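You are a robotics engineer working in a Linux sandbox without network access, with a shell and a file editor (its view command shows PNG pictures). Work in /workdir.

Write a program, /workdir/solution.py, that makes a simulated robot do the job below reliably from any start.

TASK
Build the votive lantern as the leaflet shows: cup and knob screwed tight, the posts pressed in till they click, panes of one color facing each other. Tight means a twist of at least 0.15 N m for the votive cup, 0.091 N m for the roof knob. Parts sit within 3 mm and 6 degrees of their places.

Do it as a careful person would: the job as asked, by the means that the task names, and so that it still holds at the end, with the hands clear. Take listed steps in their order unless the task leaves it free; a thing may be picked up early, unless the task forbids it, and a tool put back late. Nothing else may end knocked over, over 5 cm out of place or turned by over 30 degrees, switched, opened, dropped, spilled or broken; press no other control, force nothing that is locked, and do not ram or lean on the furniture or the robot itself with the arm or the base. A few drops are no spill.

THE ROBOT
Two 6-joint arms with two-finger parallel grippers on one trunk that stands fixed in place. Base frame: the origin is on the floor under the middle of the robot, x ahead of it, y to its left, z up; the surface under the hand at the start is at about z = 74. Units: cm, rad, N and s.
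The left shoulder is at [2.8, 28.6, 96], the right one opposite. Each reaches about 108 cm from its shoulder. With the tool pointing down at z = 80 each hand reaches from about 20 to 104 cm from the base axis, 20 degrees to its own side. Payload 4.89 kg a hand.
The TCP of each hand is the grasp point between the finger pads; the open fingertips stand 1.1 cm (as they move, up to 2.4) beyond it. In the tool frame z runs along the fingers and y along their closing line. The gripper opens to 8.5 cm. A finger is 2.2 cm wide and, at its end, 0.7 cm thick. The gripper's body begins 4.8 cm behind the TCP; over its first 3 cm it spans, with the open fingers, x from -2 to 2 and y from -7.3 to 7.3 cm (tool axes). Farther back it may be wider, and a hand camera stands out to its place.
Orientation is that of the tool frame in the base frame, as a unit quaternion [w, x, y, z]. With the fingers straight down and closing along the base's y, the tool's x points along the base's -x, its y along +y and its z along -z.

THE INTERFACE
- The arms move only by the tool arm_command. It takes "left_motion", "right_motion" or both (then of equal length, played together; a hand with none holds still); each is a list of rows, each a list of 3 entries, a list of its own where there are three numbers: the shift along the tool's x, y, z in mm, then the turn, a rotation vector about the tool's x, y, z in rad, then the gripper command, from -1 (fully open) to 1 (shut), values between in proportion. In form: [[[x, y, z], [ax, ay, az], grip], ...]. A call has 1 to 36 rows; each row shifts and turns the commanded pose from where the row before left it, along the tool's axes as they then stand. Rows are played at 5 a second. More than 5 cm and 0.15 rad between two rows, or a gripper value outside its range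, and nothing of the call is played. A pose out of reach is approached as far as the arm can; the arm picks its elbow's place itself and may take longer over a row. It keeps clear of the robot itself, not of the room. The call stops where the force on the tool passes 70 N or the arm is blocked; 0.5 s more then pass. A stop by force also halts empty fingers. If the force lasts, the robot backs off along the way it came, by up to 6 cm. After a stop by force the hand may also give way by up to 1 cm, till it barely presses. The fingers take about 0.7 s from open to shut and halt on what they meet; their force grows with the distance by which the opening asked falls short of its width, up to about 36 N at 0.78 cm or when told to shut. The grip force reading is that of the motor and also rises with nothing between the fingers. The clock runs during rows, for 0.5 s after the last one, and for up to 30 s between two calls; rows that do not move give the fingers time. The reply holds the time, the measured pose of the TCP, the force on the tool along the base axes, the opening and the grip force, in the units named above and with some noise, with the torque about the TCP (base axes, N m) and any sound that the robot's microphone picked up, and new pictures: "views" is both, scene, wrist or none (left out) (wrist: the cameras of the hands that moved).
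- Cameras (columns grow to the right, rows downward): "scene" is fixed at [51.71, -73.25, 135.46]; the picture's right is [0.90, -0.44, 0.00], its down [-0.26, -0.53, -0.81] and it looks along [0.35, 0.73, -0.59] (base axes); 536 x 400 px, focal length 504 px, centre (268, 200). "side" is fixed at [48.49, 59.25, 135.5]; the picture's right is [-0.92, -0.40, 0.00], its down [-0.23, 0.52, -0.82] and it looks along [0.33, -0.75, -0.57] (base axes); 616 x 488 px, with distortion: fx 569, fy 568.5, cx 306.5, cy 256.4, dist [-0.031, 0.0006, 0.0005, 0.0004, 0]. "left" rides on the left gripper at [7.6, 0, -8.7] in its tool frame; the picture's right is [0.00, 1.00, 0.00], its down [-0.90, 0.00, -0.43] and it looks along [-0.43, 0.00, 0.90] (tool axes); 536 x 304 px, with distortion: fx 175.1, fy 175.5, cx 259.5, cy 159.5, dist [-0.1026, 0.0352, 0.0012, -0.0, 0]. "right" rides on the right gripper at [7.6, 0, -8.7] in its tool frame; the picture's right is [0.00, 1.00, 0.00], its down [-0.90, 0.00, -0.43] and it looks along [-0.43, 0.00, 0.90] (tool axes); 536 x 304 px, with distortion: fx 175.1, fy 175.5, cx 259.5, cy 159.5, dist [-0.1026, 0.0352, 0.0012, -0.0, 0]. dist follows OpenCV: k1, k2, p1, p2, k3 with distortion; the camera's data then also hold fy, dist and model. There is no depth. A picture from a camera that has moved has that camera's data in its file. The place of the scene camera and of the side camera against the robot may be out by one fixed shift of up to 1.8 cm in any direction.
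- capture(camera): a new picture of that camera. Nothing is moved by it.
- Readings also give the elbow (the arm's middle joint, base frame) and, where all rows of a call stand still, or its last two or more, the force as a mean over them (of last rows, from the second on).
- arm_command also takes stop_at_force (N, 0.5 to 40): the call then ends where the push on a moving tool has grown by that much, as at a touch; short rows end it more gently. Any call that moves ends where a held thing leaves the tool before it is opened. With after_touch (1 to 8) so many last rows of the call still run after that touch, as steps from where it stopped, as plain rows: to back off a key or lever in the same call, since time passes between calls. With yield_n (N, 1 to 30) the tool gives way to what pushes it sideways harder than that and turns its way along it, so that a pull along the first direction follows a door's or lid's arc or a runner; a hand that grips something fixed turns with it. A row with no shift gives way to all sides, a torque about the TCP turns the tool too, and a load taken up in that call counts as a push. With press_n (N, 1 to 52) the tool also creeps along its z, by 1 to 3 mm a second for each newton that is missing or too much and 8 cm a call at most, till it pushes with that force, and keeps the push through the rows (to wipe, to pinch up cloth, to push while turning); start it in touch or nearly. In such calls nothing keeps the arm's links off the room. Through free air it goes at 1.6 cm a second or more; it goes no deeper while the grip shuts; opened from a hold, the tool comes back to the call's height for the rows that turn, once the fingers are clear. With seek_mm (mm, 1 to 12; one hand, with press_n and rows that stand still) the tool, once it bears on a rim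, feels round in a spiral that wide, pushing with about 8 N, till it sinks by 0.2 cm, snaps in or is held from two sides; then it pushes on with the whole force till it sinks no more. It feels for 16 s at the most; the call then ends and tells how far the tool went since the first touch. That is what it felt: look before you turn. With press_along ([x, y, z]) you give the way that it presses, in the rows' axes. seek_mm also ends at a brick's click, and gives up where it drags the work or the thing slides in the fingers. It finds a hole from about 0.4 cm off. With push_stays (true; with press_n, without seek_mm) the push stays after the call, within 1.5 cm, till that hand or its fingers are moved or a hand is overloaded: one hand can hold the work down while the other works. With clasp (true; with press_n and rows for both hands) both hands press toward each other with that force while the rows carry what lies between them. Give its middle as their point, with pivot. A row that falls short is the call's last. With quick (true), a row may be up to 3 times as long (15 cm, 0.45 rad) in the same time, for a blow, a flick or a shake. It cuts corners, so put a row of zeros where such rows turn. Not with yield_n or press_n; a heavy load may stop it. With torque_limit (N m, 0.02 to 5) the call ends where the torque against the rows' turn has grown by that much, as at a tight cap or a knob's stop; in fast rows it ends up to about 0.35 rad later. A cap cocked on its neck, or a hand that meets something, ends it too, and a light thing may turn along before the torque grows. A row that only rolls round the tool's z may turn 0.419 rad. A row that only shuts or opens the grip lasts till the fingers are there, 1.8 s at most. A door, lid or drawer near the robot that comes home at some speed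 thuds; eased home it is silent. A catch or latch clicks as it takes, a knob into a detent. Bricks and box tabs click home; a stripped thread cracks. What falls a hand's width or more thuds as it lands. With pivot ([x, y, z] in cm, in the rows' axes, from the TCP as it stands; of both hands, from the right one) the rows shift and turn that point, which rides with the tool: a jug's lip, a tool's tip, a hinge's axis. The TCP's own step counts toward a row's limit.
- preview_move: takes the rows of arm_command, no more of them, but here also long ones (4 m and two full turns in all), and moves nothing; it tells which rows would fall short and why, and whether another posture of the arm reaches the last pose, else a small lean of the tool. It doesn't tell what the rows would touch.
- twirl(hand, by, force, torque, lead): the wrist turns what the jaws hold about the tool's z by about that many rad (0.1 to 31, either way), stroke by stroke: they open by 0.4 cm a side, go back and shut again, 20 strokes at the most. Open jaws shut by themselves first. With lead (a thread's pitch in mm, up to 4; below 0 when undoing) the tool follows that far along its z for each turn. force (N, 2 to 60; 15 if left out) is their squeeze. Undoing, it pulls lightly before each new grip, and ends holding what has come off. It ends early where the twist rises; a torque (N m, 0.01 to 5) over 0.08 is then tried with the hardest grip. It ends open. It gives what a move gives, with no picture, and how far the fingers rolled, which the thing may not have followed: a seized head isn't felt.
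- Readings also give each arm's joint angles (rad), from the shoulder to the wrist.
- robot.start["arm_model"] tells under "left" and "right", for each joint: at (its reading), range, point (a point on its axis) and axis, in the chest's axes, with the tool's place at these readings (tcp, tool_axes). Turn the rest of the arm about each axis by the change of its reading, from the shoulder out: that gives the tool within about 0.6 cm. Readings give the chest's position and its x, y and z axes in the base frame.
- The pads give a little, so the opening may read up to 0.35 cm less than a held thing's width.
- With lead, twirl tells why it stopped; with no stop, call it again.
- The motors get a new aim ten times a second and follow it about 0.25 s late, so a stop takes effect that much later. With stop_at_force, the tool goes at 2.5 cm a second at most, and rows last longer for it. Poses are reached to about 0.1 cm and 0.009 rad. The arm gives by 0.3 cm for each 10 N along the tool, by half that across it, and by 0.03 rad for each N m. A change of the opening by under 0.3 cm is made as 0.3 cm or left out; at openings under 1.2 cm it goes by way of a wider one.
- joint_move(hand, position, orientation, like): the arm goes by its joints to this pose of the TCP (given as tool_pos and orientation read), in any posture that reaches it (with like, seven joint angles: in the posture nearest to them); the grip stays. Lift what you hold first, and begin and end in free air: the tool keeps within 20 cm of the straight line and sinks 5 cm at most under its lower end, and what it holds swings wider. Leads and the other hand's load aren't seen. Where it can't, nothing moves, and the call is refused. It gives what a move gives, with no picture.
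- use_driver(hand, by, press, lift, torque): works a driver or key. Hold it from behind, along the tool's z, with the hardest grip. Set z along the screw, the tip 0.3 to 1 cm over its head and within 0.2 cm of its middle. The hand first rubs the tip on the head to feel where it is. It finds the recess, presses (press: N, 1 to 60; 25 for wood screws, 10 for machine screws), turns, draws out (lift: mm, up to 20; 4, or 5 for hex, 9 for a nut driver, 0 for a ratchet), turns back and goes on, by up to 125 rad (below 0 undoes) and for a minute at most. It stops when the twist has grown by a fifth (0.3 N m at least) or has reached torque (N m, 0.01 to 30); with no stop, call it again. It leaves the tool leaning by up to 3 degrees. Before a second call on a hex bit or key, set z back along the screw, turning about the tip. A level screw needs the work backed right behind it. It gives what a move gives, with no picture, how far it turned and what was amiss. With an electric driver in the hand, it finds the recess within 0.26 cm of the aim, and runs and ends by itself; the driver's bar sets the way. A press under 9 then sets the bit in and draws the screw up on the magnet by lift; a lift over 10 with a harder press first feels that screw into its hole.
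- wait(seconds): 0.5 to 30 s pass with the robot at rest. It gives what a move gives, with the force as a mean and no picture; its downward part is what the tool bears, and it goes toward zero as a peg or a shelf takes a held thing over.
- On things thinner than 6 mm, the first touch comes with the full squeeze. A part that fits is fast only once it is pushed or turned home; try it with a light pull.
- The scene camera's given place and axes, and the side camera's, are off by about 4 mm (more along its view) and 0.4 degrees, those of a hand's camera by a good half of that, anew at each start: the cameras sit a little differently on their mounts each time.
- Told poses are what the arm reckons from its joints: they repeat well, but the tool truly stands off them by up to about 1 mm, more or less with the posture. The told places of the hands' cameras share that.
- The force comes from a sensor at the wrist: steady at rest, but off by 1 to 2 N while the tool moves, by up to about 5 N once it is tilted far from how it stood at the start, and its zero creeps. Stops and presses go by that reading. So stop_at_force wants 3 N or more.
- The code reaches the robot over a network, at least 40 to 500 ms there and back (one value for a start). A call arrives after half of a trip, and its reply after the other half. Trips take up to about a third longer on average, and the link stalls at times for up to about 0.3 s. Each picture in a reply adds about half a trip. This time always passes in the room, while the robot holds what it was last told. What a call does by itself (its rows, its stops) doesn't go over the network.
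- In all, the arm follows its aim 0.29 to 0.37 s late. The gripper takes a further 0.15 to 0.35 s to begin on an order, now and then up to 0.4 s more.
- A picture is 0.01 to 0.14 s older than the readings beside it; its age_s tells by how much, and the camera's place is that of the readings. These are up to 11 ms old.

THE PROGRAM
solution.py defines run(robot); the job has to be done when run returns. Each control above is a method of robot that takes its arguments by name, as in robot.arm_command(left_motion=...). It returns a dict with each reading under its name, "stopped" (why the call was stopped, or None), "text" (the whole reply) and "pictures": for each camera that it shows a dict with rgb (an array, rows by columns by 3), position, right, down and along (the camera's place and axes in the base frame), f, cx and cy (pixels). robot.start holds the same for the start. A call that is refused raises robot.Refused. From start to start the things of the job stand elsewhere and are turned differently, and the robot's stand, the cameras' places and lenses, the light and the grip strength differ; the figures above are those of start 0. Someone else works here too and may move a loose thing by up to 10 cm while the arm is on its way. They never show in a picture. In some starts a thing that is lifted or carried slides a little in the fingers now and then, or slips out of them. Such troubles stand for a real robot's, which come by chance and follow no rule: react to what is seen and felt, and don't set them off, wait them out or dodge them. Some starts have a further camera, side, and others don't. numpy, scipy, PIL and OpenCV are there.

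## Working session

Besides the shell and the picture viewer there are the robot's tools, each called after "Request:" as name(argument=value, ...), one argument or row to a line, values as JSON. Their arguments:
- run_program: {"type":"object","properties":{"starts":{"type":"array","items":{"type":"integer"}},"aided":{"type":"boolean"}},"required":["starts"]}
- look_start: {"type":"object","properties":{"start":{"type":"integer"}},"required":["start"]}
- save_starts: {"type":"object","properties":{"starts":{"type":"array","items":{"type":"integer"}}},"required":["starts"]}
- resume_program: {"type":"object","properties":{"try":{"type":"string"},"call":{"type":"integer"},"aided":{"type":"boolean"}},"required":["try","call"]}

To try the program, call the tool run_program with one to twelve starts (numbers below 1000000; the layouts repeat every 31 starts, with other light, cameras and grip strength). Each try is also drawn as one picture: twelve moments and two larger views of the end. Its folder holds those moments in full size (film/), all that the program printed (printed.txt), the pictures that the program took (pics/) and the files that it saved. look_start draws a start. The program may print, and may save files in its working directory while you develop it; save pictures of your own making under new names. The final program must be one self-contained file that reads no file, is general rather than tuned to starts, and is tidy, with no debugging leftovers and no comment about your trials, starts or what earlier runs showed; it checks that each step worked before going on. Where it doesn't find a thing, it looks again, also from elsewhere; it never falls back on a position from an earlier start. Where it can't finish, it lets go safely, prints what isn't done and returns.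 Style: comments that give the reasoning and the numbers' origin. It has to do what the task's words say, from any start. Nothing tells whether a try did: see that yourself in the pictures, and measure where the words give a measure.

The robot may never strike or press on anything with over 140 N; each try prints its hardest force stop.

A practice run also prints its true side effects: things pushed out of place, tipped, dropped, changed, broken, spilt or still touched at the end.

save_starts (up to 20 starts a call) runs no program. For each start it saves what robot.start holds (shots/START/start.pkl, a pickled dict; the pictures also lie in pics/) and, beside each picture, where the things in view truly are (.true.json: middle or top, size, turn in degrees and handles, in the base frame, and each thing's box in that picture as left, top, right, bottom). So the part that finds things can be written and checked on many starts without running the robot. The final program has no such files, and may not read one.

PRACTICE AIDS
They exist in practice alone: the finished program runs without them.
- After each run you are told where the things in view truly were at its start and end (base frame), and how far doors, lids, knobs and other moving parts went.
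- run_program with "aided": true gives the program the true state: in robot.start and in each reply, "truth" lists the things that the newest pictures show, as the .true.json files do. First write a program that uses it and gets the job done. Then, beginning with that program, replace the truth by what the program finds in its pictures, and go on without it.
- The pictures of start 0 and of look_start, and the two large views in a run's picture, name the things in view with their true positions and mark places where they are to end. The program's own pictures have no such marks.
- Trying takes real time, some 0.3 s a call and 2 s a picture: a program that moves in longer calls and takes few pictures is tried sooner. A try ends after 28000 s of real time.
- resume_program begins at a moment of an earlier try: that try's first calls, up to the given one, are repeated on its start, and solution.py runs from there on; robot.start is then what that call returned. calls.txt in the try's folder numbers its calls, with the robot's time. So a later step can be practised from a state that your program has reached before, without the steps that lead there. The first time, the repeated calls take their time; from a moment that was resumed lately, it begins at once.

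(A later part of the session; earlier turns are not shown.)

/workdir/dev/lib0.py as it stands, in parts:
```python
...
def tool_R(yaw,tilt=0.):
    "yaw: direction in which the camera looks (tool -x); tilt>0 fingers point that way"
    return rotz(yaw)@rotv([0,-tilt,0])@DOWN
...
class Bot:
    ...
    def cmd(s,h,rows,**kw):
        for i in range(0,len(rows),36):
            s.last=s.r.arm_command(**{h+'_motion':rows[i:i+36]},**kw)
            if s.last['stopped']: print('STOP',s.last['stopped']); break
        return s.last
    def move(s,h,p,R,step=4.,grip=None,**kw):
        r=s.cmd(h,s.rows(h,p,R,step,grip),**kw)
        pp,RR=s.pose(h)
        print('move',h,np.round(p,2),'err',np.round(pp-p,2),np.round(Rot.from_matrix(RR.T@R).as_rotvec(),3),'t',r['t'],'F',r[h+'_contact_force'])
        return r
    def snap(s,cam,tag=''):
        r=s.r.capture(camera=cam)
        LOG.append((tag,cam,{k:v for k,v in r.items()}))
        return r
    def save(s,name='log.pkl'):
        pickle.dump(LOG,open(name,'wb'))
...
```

View /workdir/tmp/a.png

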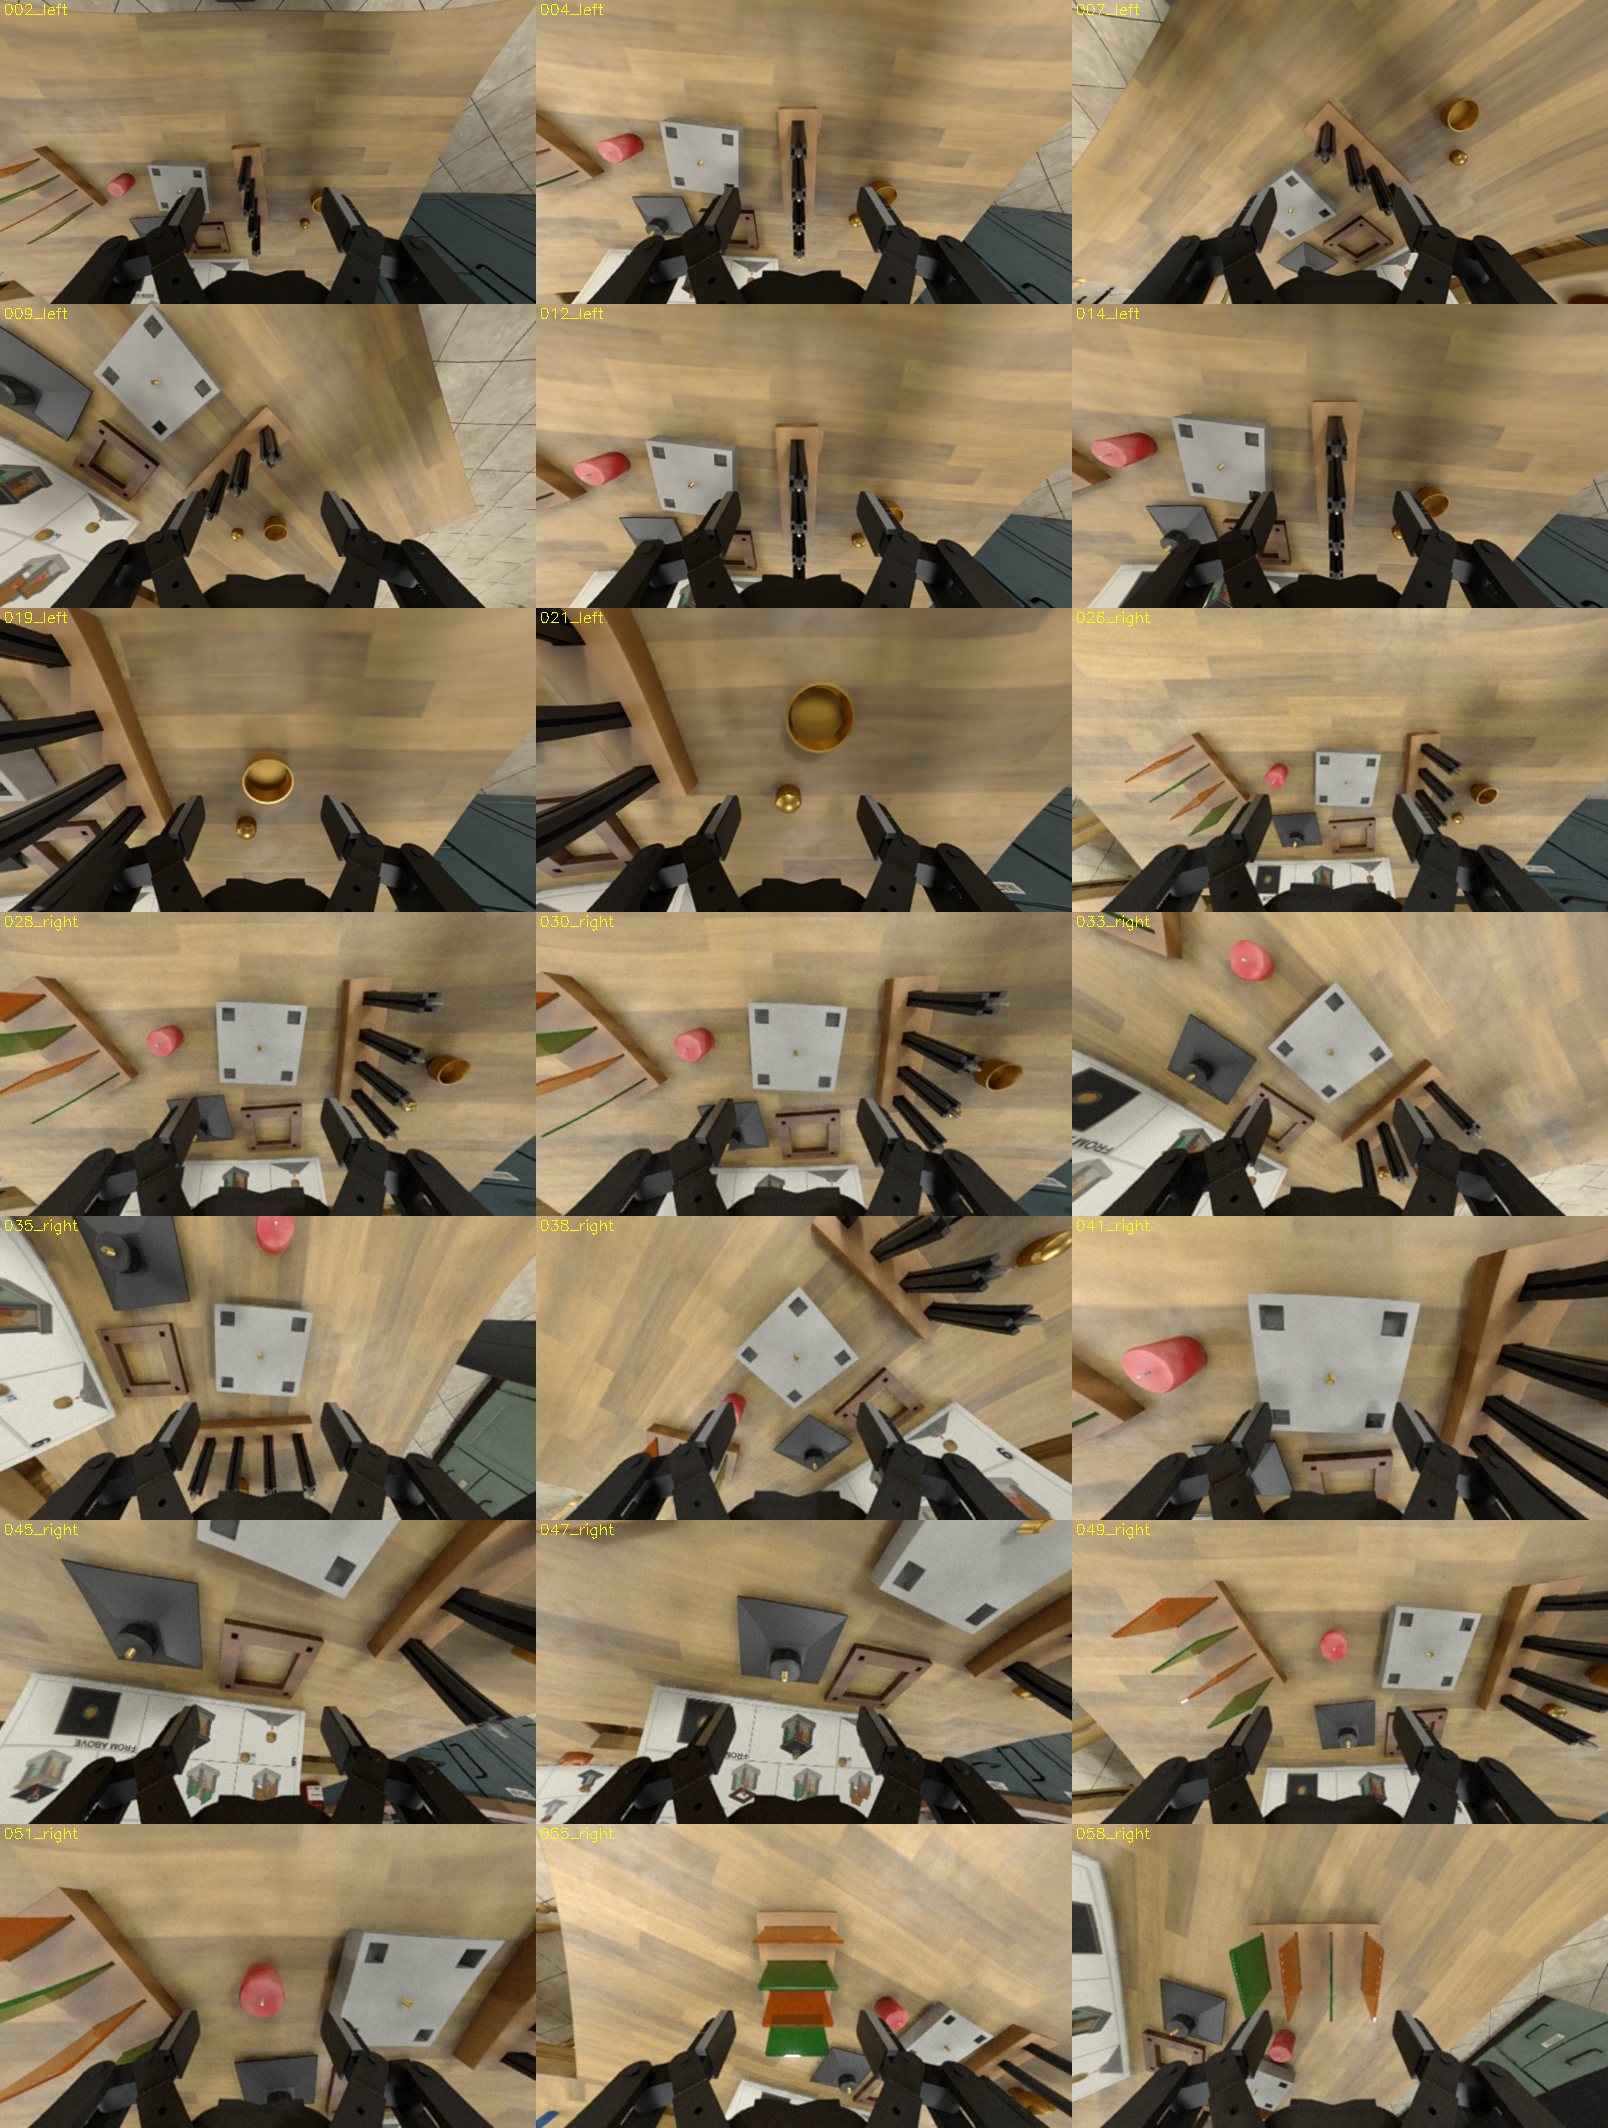

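View /workdir/tmp/b.png

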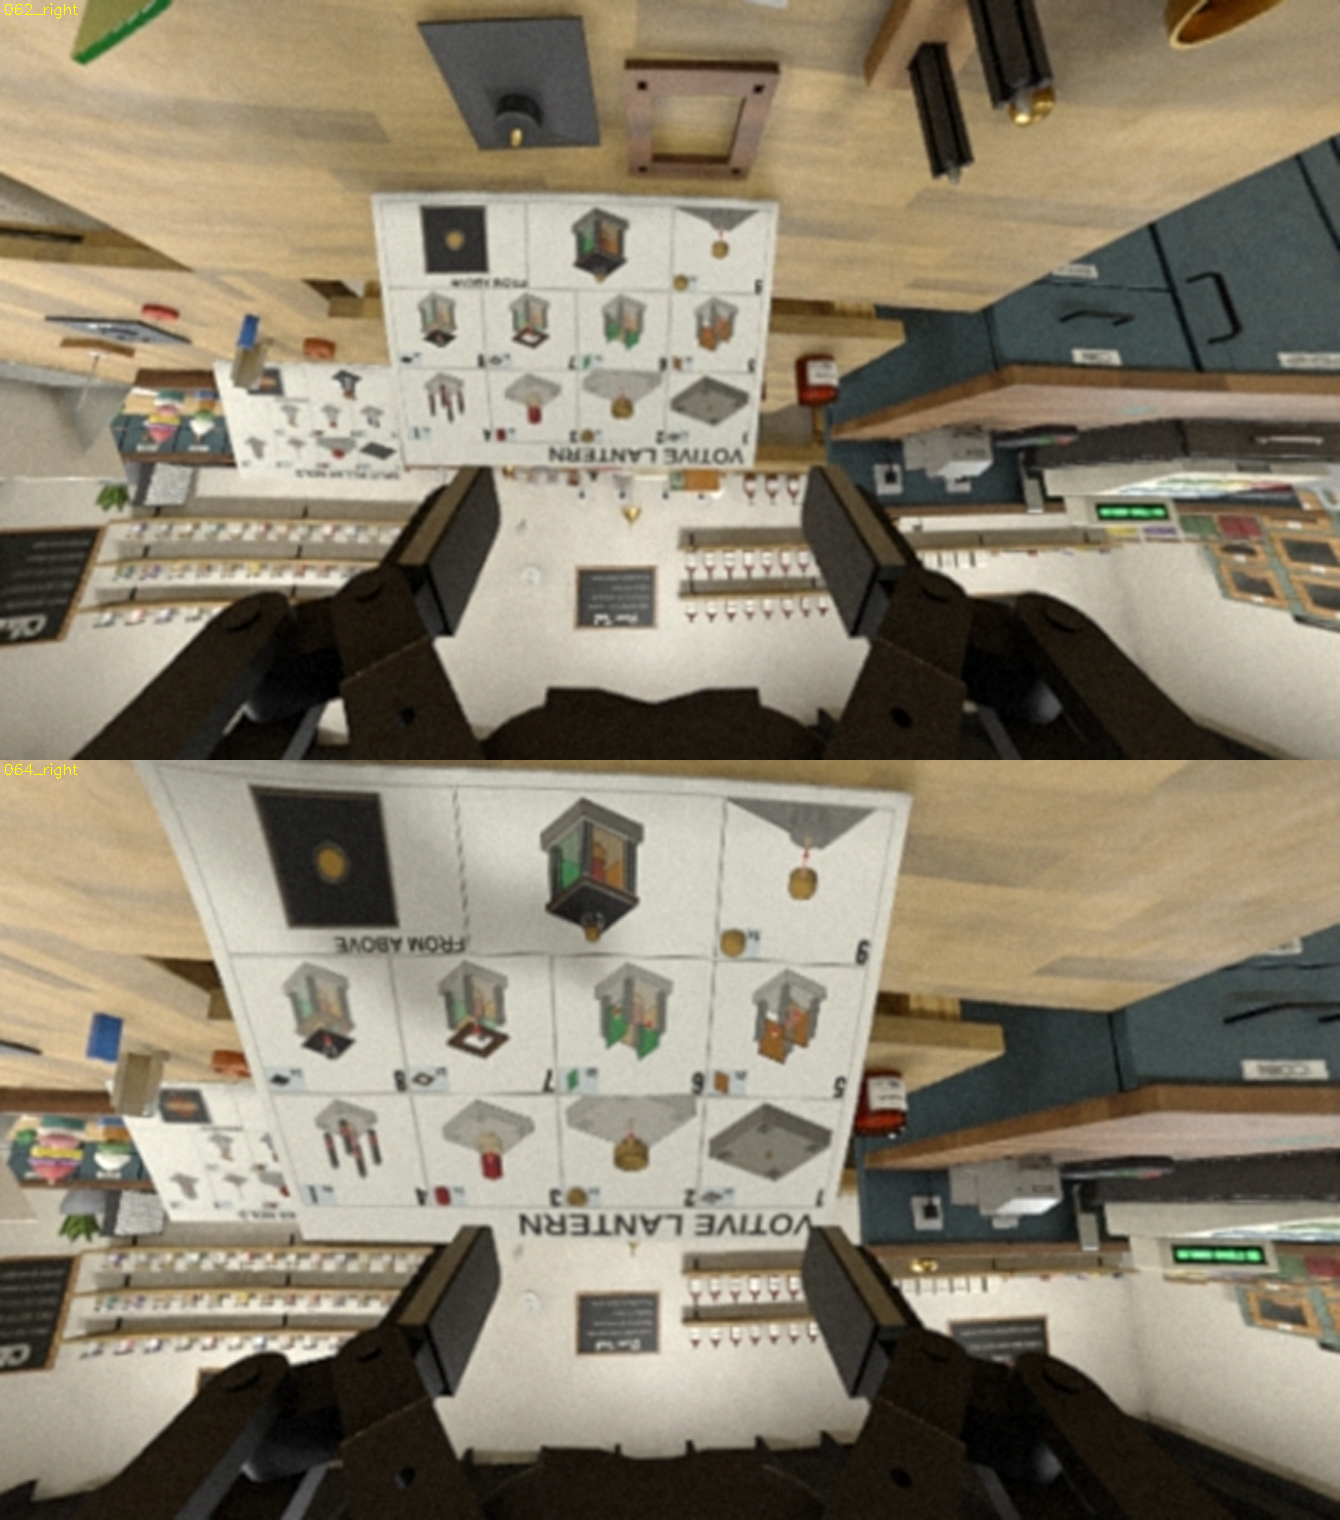

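```bash
cd /workdir; python3 - <<'E'
import cv2,numpy as np
P='runs/003_start0/pics/'
def c(f,x0,y0,w,h,s,g=0.5):
    im=cv2.imread(P+f+'.png')[y0:y0+h,x0:x0+w]
    im=(255*(im/255.)**g).astype(np.uint8)
    return cv2.resize(im,None,fx=s,fy=s,interpolation=cv2.INTER_CUBIC)
a=np.hstack([c('014_left',225,100,80,180,5),c('009_left',190,110,100,180,5),c('038_right',400,0,100,180,5)])
b=np.hstack([c('041_right',160,70,140,120,5,0.8),c('047_right',190,60,140,120,5,0.6)])
cv2.imwrite('tmp/a.png',np.vstack([a,b]))
E
```

```text
(no output)
```

View /workdir/tmp/a.png

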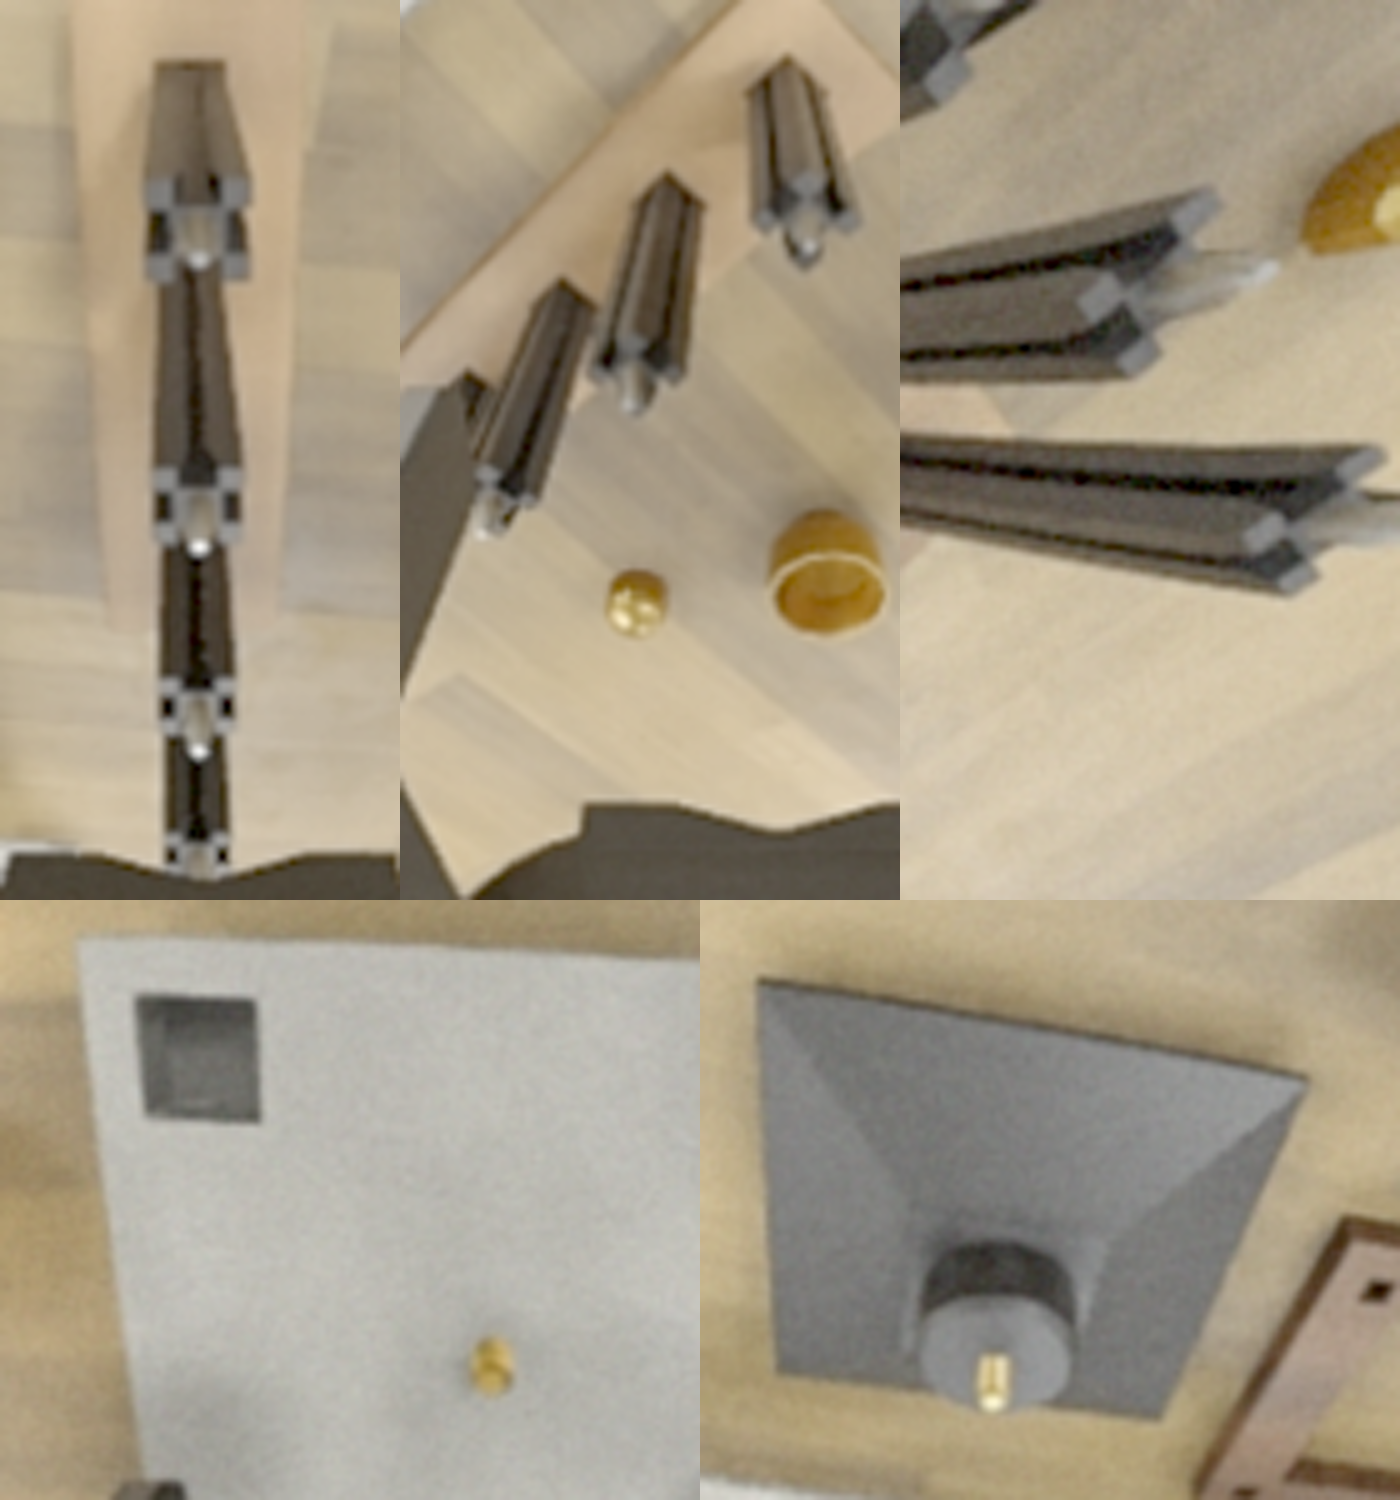

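```bash
cd /workdir; cat > dev/ex2.py <<'E'
def show(r,h,tag=''):
    extra=[l for l in r['text'].split('\n') if not any(l.startswith(k) for k in ('t:','left_','right_','chest','left joints','right joints'))]
    print(tag,'t',r['t'],r[h+'_tool_pos'],r[h+'_orientation'],'F',r[h+'_contact_force'],'T',r[h+'_ft_torque'],'op',r[h+'_opening'],r[h+'_finger_force'],extra)
def run(robot):
    b=Bot(robot); h='left'
    Z=[0,0,0]
    b.move('right',[45,-45,105],tool_R(0))
    b.move(h,[66,12,98],tool_R(0))
    for i in range(3): show(b.cmd(h,[[Z,Z,-1]]),h,'zero')
    for i in range(5): show(b.cmd(h,[[[0.3,0,0],Z,-1]]),h,'x.3')
    for i in range(5): show(b.cmd(h,[[[0,1,0],Z,-1]]),h,'y1')
    for i in range(4): show(b.cmd(h,[[[0,20*(-1)**i,0],Z,-1]]),h,'y+-20')
    for i in range(3): show(b.cmd(h,[[Z,Z,-1]]*3),h,'zero')
    for i in range(4): show(b.cmd(h,[[Z,[0.003,0,0],-1]]),h,'rx')
    for g in (-0.5,0,0.5,0.7,0.9,1,-1):
        show(b.cmd(h,[[Z,Z,g]]),h,f'g{g}'); b.snap(h,f'g{g}')
    b.move(h,[83.2,25.4,98],tool_R(0)); b.move(h,[83.2,25.4,82],tool_R(0)); b.move(h,[83.2,25.4,76.6],tool_R(0),step=2)
    show(b.cmd(h,[[Z,Z,1]]),h,'grip'); b.grip[h]=1; b.snap(h,'cupgrip')
    b.move(h,[83.2,25.4,95],tool_R(0)); b.snap(h,'cupheld')
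    b.move(h,[79.6,-5.2,95],tool_R(0))
    b.move(h,[79.6,-5.2,82],tool_R(0)); b.snap(h,'cupover');b.snap('side')
    r=b.cmd(h,[[[0,0,3],Z,1]]*12,stop_at_force=4); show(r,h,'touch'); b.snap('side')
    r=b.cmd(h,[[Z,Z,1]]*3,press_n=8,seek_mm=4); show(r,h,'seek'); b.snap('side')
    for i in range(3):
        r=robot.twirl(hand=h,by=12,force=20,torque=0.2,lead=1.0); b.last=r; show(r,h,'twirl'); print(r.keys()); b.snap('side')
        print([t for t in r['truth'] if t['name'] in('votive cup','lantern base')])
        if r['stopped']: break
    b.grip[h]=-1
    b.cmd(h,[[Z,Z,-1]])
    b.move(h,[79.6,-5.2,90],tool_R(0)); r=b.snap(h); b.snap('side')
    print([t for t in r['truth'] if t['name'] in('votive cup','lantern base')])
    b.save()
E
cat dev/lib0.py dev/ex2.py > solution.py
```

```text
(no output)
```

Request:
run_program(
  starts=[0],
  aided=true,
)

```text
start 0: the program ran to its end; ended at 150 s after 63 calls; force stops 0; side effects: none; picture: runs/004_start0/film.png
truly, at the start (base frame, cm): lantern base middle [79.6, -5.2, 76.0], turned 177.0 degrees; votive candle middle [78.7, -18.8, 76.1], turned -48.0 degrees; orange glass pane middle [74.1, -37.8, 79.3], turned -63.0 degrees; green glass pane middle [78.0, -35.8, 79.3], turned -63.0 degrees; orange glass pane middle [81.9, -33.8, 79.3], turned -63.0 degrees; green glass pane middle [85.9, -31.8, 79.3], turned -63.0 degrees; lantern top frame middle [97.2, -2.6, 74.6], turned -85.0 degrees; lantern roof middle [94.9, -16.3, 76.8], turned -83.0 degrees; votive cup middle [83.2, 25.4, 75.7], turned 41.0 degrees; lantern post middle [72.8, 9.3, 80.5], turned 6.0 degrees; lantern post middle [77.8, 9.9, 80.5], turned 6.0 degrees; lantern post middle [82.7, 10.4, 80.5], turned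 6.0 degrees; lantern post middle [87.7, 11.0, 80.5], turned 6.0 degrees; roof knob middle [91.3, 23.0, 75.0], turned -152.0 degrees; lantern post holder middle [80.3, 10.2, 75.2], turned 6.0 degrees
truly, at the end (base frame, cm): lantern base middle [79.5, -5.2, 76.0], turned 177.0 degrees; votive candle middle [78.7, -18.8, 76.1], turned -48.0 degrees; orange glass pane middle [74.1, -37.8, 79.3], turned -63.0 degrees; green glass pane middle [78.0, -35.8, 79.3], turned -63.0 degrees; orange glass pane middle [81.9, -33.8, 79.3], turned -63.0 degrees; green glass pane middle [85.9, -31.8, 79.3], turned -63.0 degrees; lantern top frame middle [97.2, -2.6, 74.6], turned -85.0 degrees; lantern roof middle [94.9, -16.3, 76.8], turned -83.0 degrees; votive cup middle [79.5, -5.2, 78.7], turned 46.0 degrees; lantern post middle [72.8, 9.3, 80.5], turned 6.0 degrees; lantern post middle [77.8, 9.9, 80.5], turned 6.0 degrees; lantern post middle [82.7, 10.4, 80.5], turned 6.0 degrees; lantern post middle [87.7, 11.0, 80.5], turned 6.0 degrees; roof knob middle [91.3, 23.0, 75.0], turned -152.0 degrees; lantern post holder middle [80.3, 10.2, 75.2], turned 6.0 degrees; glass pane holder middle [80.0, -34.8, 75.1], turned -63.0 degrees
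 -5.16, 79.96] [0.002, 0.001, 1.0, -0.001] F [0.1, -1.0, 1.3] T [0.13, 0.01, 0.02] op 4.55 35.1 ['the left tool went since the first touch: [-0.08, 0.05, 0.0]', 'stopped in row 3 (left hand): it sank and bears again, or is held from two sides; the commanded pose is now the measured one']
twirl t 105.6 [79.55, -5.18, 79.77] [0.001, 0.961, 0.275, 0.002] F [-0.7, 0.0, 0.2] T [0.01, -0.1, 0.0] op 6.76 0.1 ['fingers rolled: 12.008', 'strokes: 5']
dict_keys(['stopped', 'text', 't', 'left_tool_pos', 'left_orientation', 'left_contact_force', 'left_mean force', 'left_ft_torque', 'left_opening', 'left_finger_force', 'left_joint angles', 'left_elbow', 'right_tool_pos', 'right_orientation', 'right_contact_force', 'right_mean force', 'right_ft_torque', 'right_opening', 'right_finger_force', 'right_joint angles', 'right_elbow', 'chest position', 'chest axes', 'fingers rolled', 'strokes', 'truth', 'pictures'])
[{'name': 'lantern base', 'centre': [79.5, -5.2, 76.0], 'size': [11.8, 11.8, 4.0], 'yaw': 177.0, 'tilt': 0, 'foot_top_z': [74.0, 78.0]}, {'name': 'votive cup', 'centre': [79.5, -5.2, 78.8], 'size': [4.6, 4.6, 3.4], 'yaw': 72.0, 'tilt': 0, 'foot_top_z': [77.1, 80.5]}]
twirl t 144.9 [79.57, -5.14, 79.71] [0.003, 0.836, 0.548, -0.005] F [-0.1, -0.3, 0.0] T [0.04, -0.03, -0.01] op 6.76 0.0 ['fingers rolled: 5.847', 'strokes: 4', 'stopped: the twist at the wrist rose to the torque asked for']
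dict_keys(['stopped', 'text', 't', 'left_tool_pos', 'left_orientation', 'left_contact_force', 'left_mean force', 'left_ft_torque', 'left_opening', 'left_finger_force', 'left_joint angles', 'left_elbow', 'right_tool_pos', 'right_orientation', 'right_contact_force', 'right_mean force', 'right_ft_torque', 'right_opening', 'right_finger_force', 'right_joint angles', 'right_elbow', 'chest position', 'chest axes', 'fingers rolled', 'strokes', 'truth', 'pictures'])
[{'name': 'lantern base', 'centre': [79.5, -5.2, 76.0], 'size': [11.8, 11.8, 4.0], 'yaw': 177.0, 'tilt': 0, 'foot_top_z': [74.0, 78.0]}, {'name': 'votive cup', 'centre': [79.5, -5.2, 78.7], 'size': [4.6, 4.6, 3.4], 'yaw': 46.0, 'tilt': 0, 'foot_top_z': [77.0, 80.4]}]
move left [79.6 -5.2 90. ] err [-0.01  0.07  0.08] [0.002 0.002 0.004] t 150.2 F [-0.3, 0.4, -0.3]
[{'name': 'lantern base', 'centre': [79.5, -5.2, 76.0], 'size': [11.8, 11.8, 4.0], 'yaw': 177.0, 'tilt': 0, 'foot_top_z': [74.0, 78.0]}, {'name': 'votive cup', 'centre': [79.5, -5.2, 78.7], 'size': [4.6, 4.6, 3.4], 'yaw': 46.0, 'tilt': 0, 'foot_top_z': [77.0, 80.4]}]
```

```bash
cd /workdir; cat $(ls -d runs/* | tail -1)/printed.txt | cut -c1-700
```

```text
move right [ 45 -45 105] err [-0.06 -0.01 -0.09] [ 0.004  0.002 -0.002] t 1.9 F [0.1, 0.5, 0.2]
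move left [66 12 98] err [ 0.01 -0.03 -0.03] [ 0.002 -0.002  0.   ] t 3.5 F [-0.2, -0.1, -0.1]
zero t 4.4 [65.99, 12.0, 97.98] [0.0, 0.0, 1.0, 0.0] F [-0.8, 0.0, 0.2] T [-0.01, -0.1, 0.0] op 8.53 0.0 []
zero t 5.3 [65.99, 11.99, 97.99] [0.0, 0.0, 1.0, 0.0] F [-0.4, -0.1, 0.1] T [0.0, -0.05, 0.0] op 8.53 0.0 []
zero t 6.3 [65.99, 12.0, 97.98] [0.0, 0.0, 1.0, 0.0] F [0.0, 0.4, 0.4] T [-0.07, 0.0, -0.01] op 8.53 0.1 []
x.3 t 7.2 [65.99, 12.0, 97.98] [0.0, 0.0, 1.0, 0.0] F [-0.6, 0.0, -0.3] T [-0.01, -0.07, 0.0] op 8.53 0.1 []
x.3 t 8.1 [65.99, 11.99, 97.98] [0.0, 0.0, 1.0, 0.0] F [-0.6, 0.2, 0.4] T [-0.04, -0.08, 0.0] op 8.53 0.0 []
x.3 t 9.1 [65.89, 12.04, 97.97] [0.0, 0.0, 1.0, 0.0] F [-0.6, 0.2, 0.0] T [-0.04, -0.09, 0.01] op 8.53 0.0 []
x.3 t 10.0 [65.89, 12.04, 97.97] [0.0, 0.0, 1.0, 0.0] F [-0.6, 0.2, 0.0] T [-0.03, -0.08, 0.0] op 8.53 0.0 []
x.3 t 10.9 [65.89, 12.04, 97.97] [0.0, 0.0, 1.0, 0.0] F [-0.5, -0.1, 0.0] T [0.01, -0.09, 0.0] op 8.53 0.1 []
y1 t 11.9 [65.81, 12.1, 97.97] [0.0, 0.0, 1.0, 0.0] F [-0.1, -0.3, 0.6] T [0.05, -0.03, 0.0] op 8.53 0.0 []
y1 t 12.8 [65.85, 12.19, 97.97] [0.0, 0.0, 1.0, 0.0] F [0.2, -0.3, 0.3] T [0.05, 0.02, 0.01] op 8.53 0.2 []
y1 t 13.8 [65.79, 12.33, 97.95] [0.0, 0.0, 1.0, 0.0] F [-0.4, -0.2, 0.3] T [0.05, -0.06, 0.01] op 8.53 0.0 []
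y1 t 14.7 [65.83, 12.42, 97.95] [0.0, 0.0, 1.0, 0.0] F [-0.2, -0.2, 0.3] T [0.04, -0.03, 0.0] op 8.53 0.1 []
y1 t 15.6 [65.88, 12.49, 97.97] [0.0, 0.0, 1.0, 0.0] F [-0.5, -0.5, 0.0] T [0.07, -0.07, -0.01] op 8.53 0.1 []
y+-20 t 16.6 [65.86, 14.54, 97.99] [0.0, 0.0, 1.0, -0.001] F [-0.4, 0.0, 0.0] T [0.02, -0.07, 0.01] op 8.53 0.0 []
y+-20 t 17.5 [65.84, 12.52, 98.0] [0.0, 0.0, 1.0, 0.001] F [-0.1, -0.4, -0.2] T [0.05, -0.01, 0.0] op 8.53 0.1 []
y+-20 t 18.6 [65.81, 14.5, 98.01] [0.0, 0.0, 1.0, -0.001] F [-0.1, -0.4, 0.1] T [0.04, -0.01, 0.0] op 8.53 0.0 []
y+-20 t 19.5 [65.8, 12.52, 98.0] [0.0, 0.0, 1.0, 0.001] F [-0.3, -0.1, 0.4] T [0.02, -0.03, 0.0] op 8.53 0.1 []
zero t 20.9 [65.81, 12.54, 98.02] [0.0, 0.0, 1.0, 0.0] F [-0.4, 0.0, 0.3] T [0.0, -0.04, 0.01] op 8.53 0.0 []
zero t 22.2 [65.81, 12.54, 98.01] [0.0, 0.0, 1.0, 0.0] F [0.2, 0.4, 0.5] T [-0.05, 0.03, -0.01] op 8.53 0.1 []
zero t 23.6 [65.81, 12.54, 98.01] [0.0, 0.0, 1.0, 0.0] F [0.0, 0.2, 0.6] T [-0.03, 0.01, 0.0] op 8.53 0.1 []
rx t 24.5 [65.81, 12.54, 98.01] [0.0, 0.0, 1.0, 0.0] F [-0.2, 0.3, 0.3] T [-0.03, -0.03, 0.0] op 8.53 0.0 []
rx t 25.4 [65.81, 12.54, 98.01] [0.0, 0.0, 1.0, 0.0] F [-0.2, 0.3, 0.5] T [-0.03, -0.03, 0.0] op 8.53 0.0 []
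rx t 26.4 [65.82, 12.56, 98.02] [-0.002, 0.0, 1.0, -0.004] F [0.6, 0.3, 0.3] T [-0.03, 0.07, 0.01] op 8.53 0.0 []
rx t 27.3 [65.81, 12.55, 98.01] [-0.002, 0.0, 1.0, -0.004] F [-0.2, 0.3, 0.4] T [-0.03, -0.04, 0.01] op 8.53 0.1 []
g-0.5 t 28.9 [65.8, 12.55, 98.02] [0.002, 0.0, 1.0, -0.006] F [-0.3, -0.3, 0.0] T [0.06, -0.06, 0.0] op 6.44 0.1 []
g0 t 30.3 [65.8, 12.55, 98.01] [0.002, 0.0, 1.0, -0.006] F [0.1, 0.1, 0.0] T [-0.01, 0.0, 0.0] op 4.23 0.1 []
g0.5 t 32.0 [65.81, 12.56, 98.01] [0.002, 0.0, 1.0, -0.006] F [-0.2, 0.5, -0.3] T [-0.06, -0.03, 0.0] op 2.12 0.0 []
g0.7 t 33.5 [65.8, 12.55, 98.01] [0.002, 0.0, 1.0, -0.006] F [0.2, 0.2, -0.2] T [-0.03, 0.01, 0.0] op 1.25 0.0 []
g0.9 t 34.7 [65.8, 12.55, 98.01] [0.002, 0.0, 1.0, -0.006] F [0.2, 0.4, -0.2] T [-0.05, 0.03, 0.0] op 0.49 0.0 []
g1 t 36.2 [65.8, 12.56, 98.01] [0.002, 0.0, 1.0, -0.006] F [0.0, 0.2, 0.1] T [-0.02, -0.01, 0.0] op 0.0 28.9 []
g-1 t 38.2 [65.8, 12.55, 98.01] [0.002, 0.0, 1.0, -0.006] F [-0.1, 0.2, -0.2] T [-0.02, -0.03, 0.0] op 8.53 0.1 []
move left [83.2 25.4 98. ] err [-0.02 -0.06 -0.07] [-0.002 -0.006 -0.002] t 40.3 F [-0.3, -0.3, 0.3]
move left [83.2 25.4 82. ] err [ 0.04  0.01 -0.01] [ 0.004  0.004 -0.002] t 41.9 F [0.3, -0.7, 0.3]
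move left [83.2 25.4 76.6] err [0.03 0.03 0.02] [-0.006 -0.002  0.006] t 43.2 F [0.1, -0.1, 0.6]
grip t 45.6 [83.24, 25.42, 76.64] [-0.001, -0.003, 1.0, -0.003] F [-0.2, -0.1, 0.5] T [0.03, -0.06, 0.0] op 4.55 34.8 []
move left [83.2 25.4 95. ] err [-0.06 -0.09 -0.05] [ 0.006  0.002 -0.002] t 47.5 F [-0.2, -0.3, -0.9]
move left [79.6 -5.2 95. ] err [0.03 0.03 0.06] [ 0.     0.    -0.002] t 50.1 F [-0.2, -0.2, -1.1]
move left [79.6 -5.2 82. ] err [ 0.   -0.08  0.03] [ 0.     0.    -0.002] t 51.8 F [0.2, -0.6, -0.3]
STOP stopped in row 9 (left hand): the force on the tool changed by as much as was asked; the commanded pose now lies on the row's line, as far along as the tool got
touch t 54.5 [79.63, -5.2, 79.96] [-0.001, 0.0, 1.0, -0.001] F [0.0, 0.0, 1.2] T [0.0, -0.02, 0.01] op 4.55 35.3 ["stopped in row 9 (left hand): the force on the tool changed by as much as was asked; the commanded pose now lies on the row's line, as far along as the tool got"]
STOP stopped in row 3 (left hand): it sank and bears again, or is held from two sides; the commanded pose is now the measured one
seek t 59.1 [79.55, -5.16, 79.96] [0.002, 0.001, 1.0, -0.001] F [0.1, -1.0, 1.3] T [0.13, 0.01, 0.02] op 4.55 35.1 ['the left tool went since the first touch: [-0.08, 0.05, 0.0]', 'stopped in row 3 (left hand): it sank and bears again, or is held from two sides; the commanded pose is now the measured one']
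twirl t 105.6 [79.55, -5.18, 79.77] [0.001, 0.961, 0.275, 0.002] F [-0.7, 0.0, 0.2] T [0.01, -0.1, 0.0] op 6.76 0.1 ['fingers rolled: 12.008', 'strokes: 5']
dict_keys(['stopped', 'text', 't', 'left_tool_pos', 'left_orientation', 'left_contact_force', 'left_mean force', 'left_ft_torque', 'left_opening', 'left_finger_force', 'left_joint angles', 'left_elbow', 'right_tool_pos', 'right_orientation', 'right_contact_force', 'right_mean force', 'right_ft_torque', 'right_opening', 'right_finger_force', 'right_joint angles', 'right_elbow', 'chest position', 'chest axes', 'fingers rolled', 'strokes', 'truth', 'pictures'])
[{'name': 'lantern base', 'centre': [79.5, -5.2, 76.0], 'size': [11.8, 11.8, 4.0], 'yaw': 177.0, 'tilt': 0, 'foot_top_z': [74.0, 78.0]}, {'name': 'votive cup', 'centre': [79.5, -5.2, 78.8], 'size': [4.6, 4.6, 3.4], 'yaw': 72.0, 'tilt': 0, 'foot_top_z': [77.1, 80.5]}]
twirl t 144.9 [79.57, -5.14, 79.71] [0.003, 0.836, 0.548, -0.005] F [-0.1, -0.3, 0.0] T [0.04, -0.03, -0.01] op 6.76 0.0 ['fingers rolled: 5.847', 'strokes: 4', 'stopped: the twist at the wrist rose to the torque asked for']
dict_keys(['stopped', 'text', 't', 'left_tool_pos', 'left_orientation', 'left_contact_force', 'left_mean force', 'left_ft_torque', 'left_opening', 'left_finger_force', 'left_joint angles', 'left_elbow', 'right_tool_pos', 'right_orientation', 'right_contact_force', 'right_mean force', 'right_ft_torque', 'right_opening', 'right_finger_force', 'right_joint angles', 'right_elbow', 'chest position', 'chest axes', 'fingers rolled', 'strokes', 'truth', 'pictures'])
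[{'name': 'lantern base', 'centre': [79.5, -5.2, 76.0], 'size': [11.8, 11.8, 4.0], 'yaw': 177.0, 'tilt': 0, 'foot_top_z': [74.0, 78.0]}, {'name': 'votive cup', 'centre': [79.5, -5.2, 78.7], 'size': [4.6, 4.6, 3.4], 'yaw': 46.0, 'tilt': 0, 'foot_top_z': [77.0, 80.4]}]
move left [79.6 -5.2 90. ] err [-0.01  0.07  0.08] [0.002 0.002 0.004] t 150.2 F [-0.3, 0.4, -0.3]
[{'name': 'lantern base', 'centre': [79.5, -5.2, 76.0], 'size': [11.8, 11.8, 4.0], 'yaw': 177.0, 'tilt': 0, 'foot_top_z': [74.0, 78.0]}, {'name': 'votive cup', 'centre': [79.5, -5.2, 78.7], 'size': [4.6, 4.6, 3.4], 'yaw': 46.0, 'tilt': 0, 'foot_top_z': [77.0, 80.4]}]
```

```bash
cd /workdir; cat > dev/cam.py <<'E'
import numpy as np, cv2, pickle, json
class Cam:
    def __init__(s,d):
        s.p=np.array(d['position'],float); R=np.array([d['right'],d['down'],d['along']],float)
        u,_,vt=np.linalg.svd(R); s.R=u@vt
        s.fx=d['f']; s.fy=d.get('fy',d['f']); s.c=np.array([d['cx'],d['cy']]); s.d=np.array(d.get('dist',[0]*5),float); s.rgb=d.get('rgb')
    def proj(s,P):
        q=(np.asarray(P,float)-s.p)@s.R.T; x=q[...,0]/q[...,2]; y=q[...,1]/q[...,2]
        k1,k2,p1,p2,k3=s.d; r2=x*x+y*y; k=1+r2*(k1+r2*(k2+r2*k3))
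        return np.stack([s.fx*(x*k+2*p1*x*y+p2*(r2+2*x*x)),s.fy*(y*k+p1*(r2+2*y*y)+2*p2*x*y)],-1)+s.c
    def ray(s,uv):
        K=np.array([[s.fx,0,s.c[0]],[0,s.fy,s.c[1]],[0,0,1]])
        n=cv2.undistortPointsIter(np.array(uv,float).reshape(-1,1,2),K,s.d,None,None,(3,50,1e-9)).reshape(-1,2)
        return np.c_[n,np.ones(len(n))]@s.R
    def back(s,uv,z):
        d=s.ray(uv); return s.p+d*((z-s.p[2])/d[:,2])[:,None]
def load(f):
    d=json.load(open(f+'.json')); d['rgb']=cv2.imread(f+'.png')[...,::-1].copy(); return Cam(d)
def ortho(c,cx,cy,z,half,res,yaw=0):
    n=int(2*half/res); g=(np.arange(n)-n/2+.5)*res
    A,B=np.meshgrid(g,-g)
    X=cx+A*np.cos(yaw)-B*np.sin(yaw); Y=cy+A*np.sin(yaw)+B*np.cos(yaw)
    uv=c.proj(np.stack([X,Y,0*X+z],-1)).astype(np.float32)
    return cv2.remap(c.rgb,uv[...,0],uv[...,1],cv2.INTER_CUBIC)
def grid(im,half,res,step=1):
    im=im.copy(); n=im.shape[0]
    for k in np.arange(-int(half),int(half)+1,step):
        i=int(round(n/2+k/res-.5))
        if 0<=i<n:
            im[i,::4]=(0,255,255); im[::4,i]=(0,255,255)
    return im
E
python3 - <<'E'
import sys; sys.path.insert(0,'dev')
from cam import *
P='runs/003_start0/pics/'
ims=[]
for f,cx,cy,z,yaw in [('041_right',79.6,-5.2,77,-3),('035_right',79.6,-5.2,77,-3),('045_right',97.2,-2.6,75.2,5),('047_right',94.9,-16.3,74.8,7)]:
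    ims.append(grid(ortho(load(P+f),cx,cy,z,7,0.02,np.radians(yaw)),7,0.02))
cv2.imwrite('tmp/a.png',np.vstack([np.hstack(ims[:2]),np.hstack(ims[2:])])[...,::-1])
E
```

```text
(no output)
```

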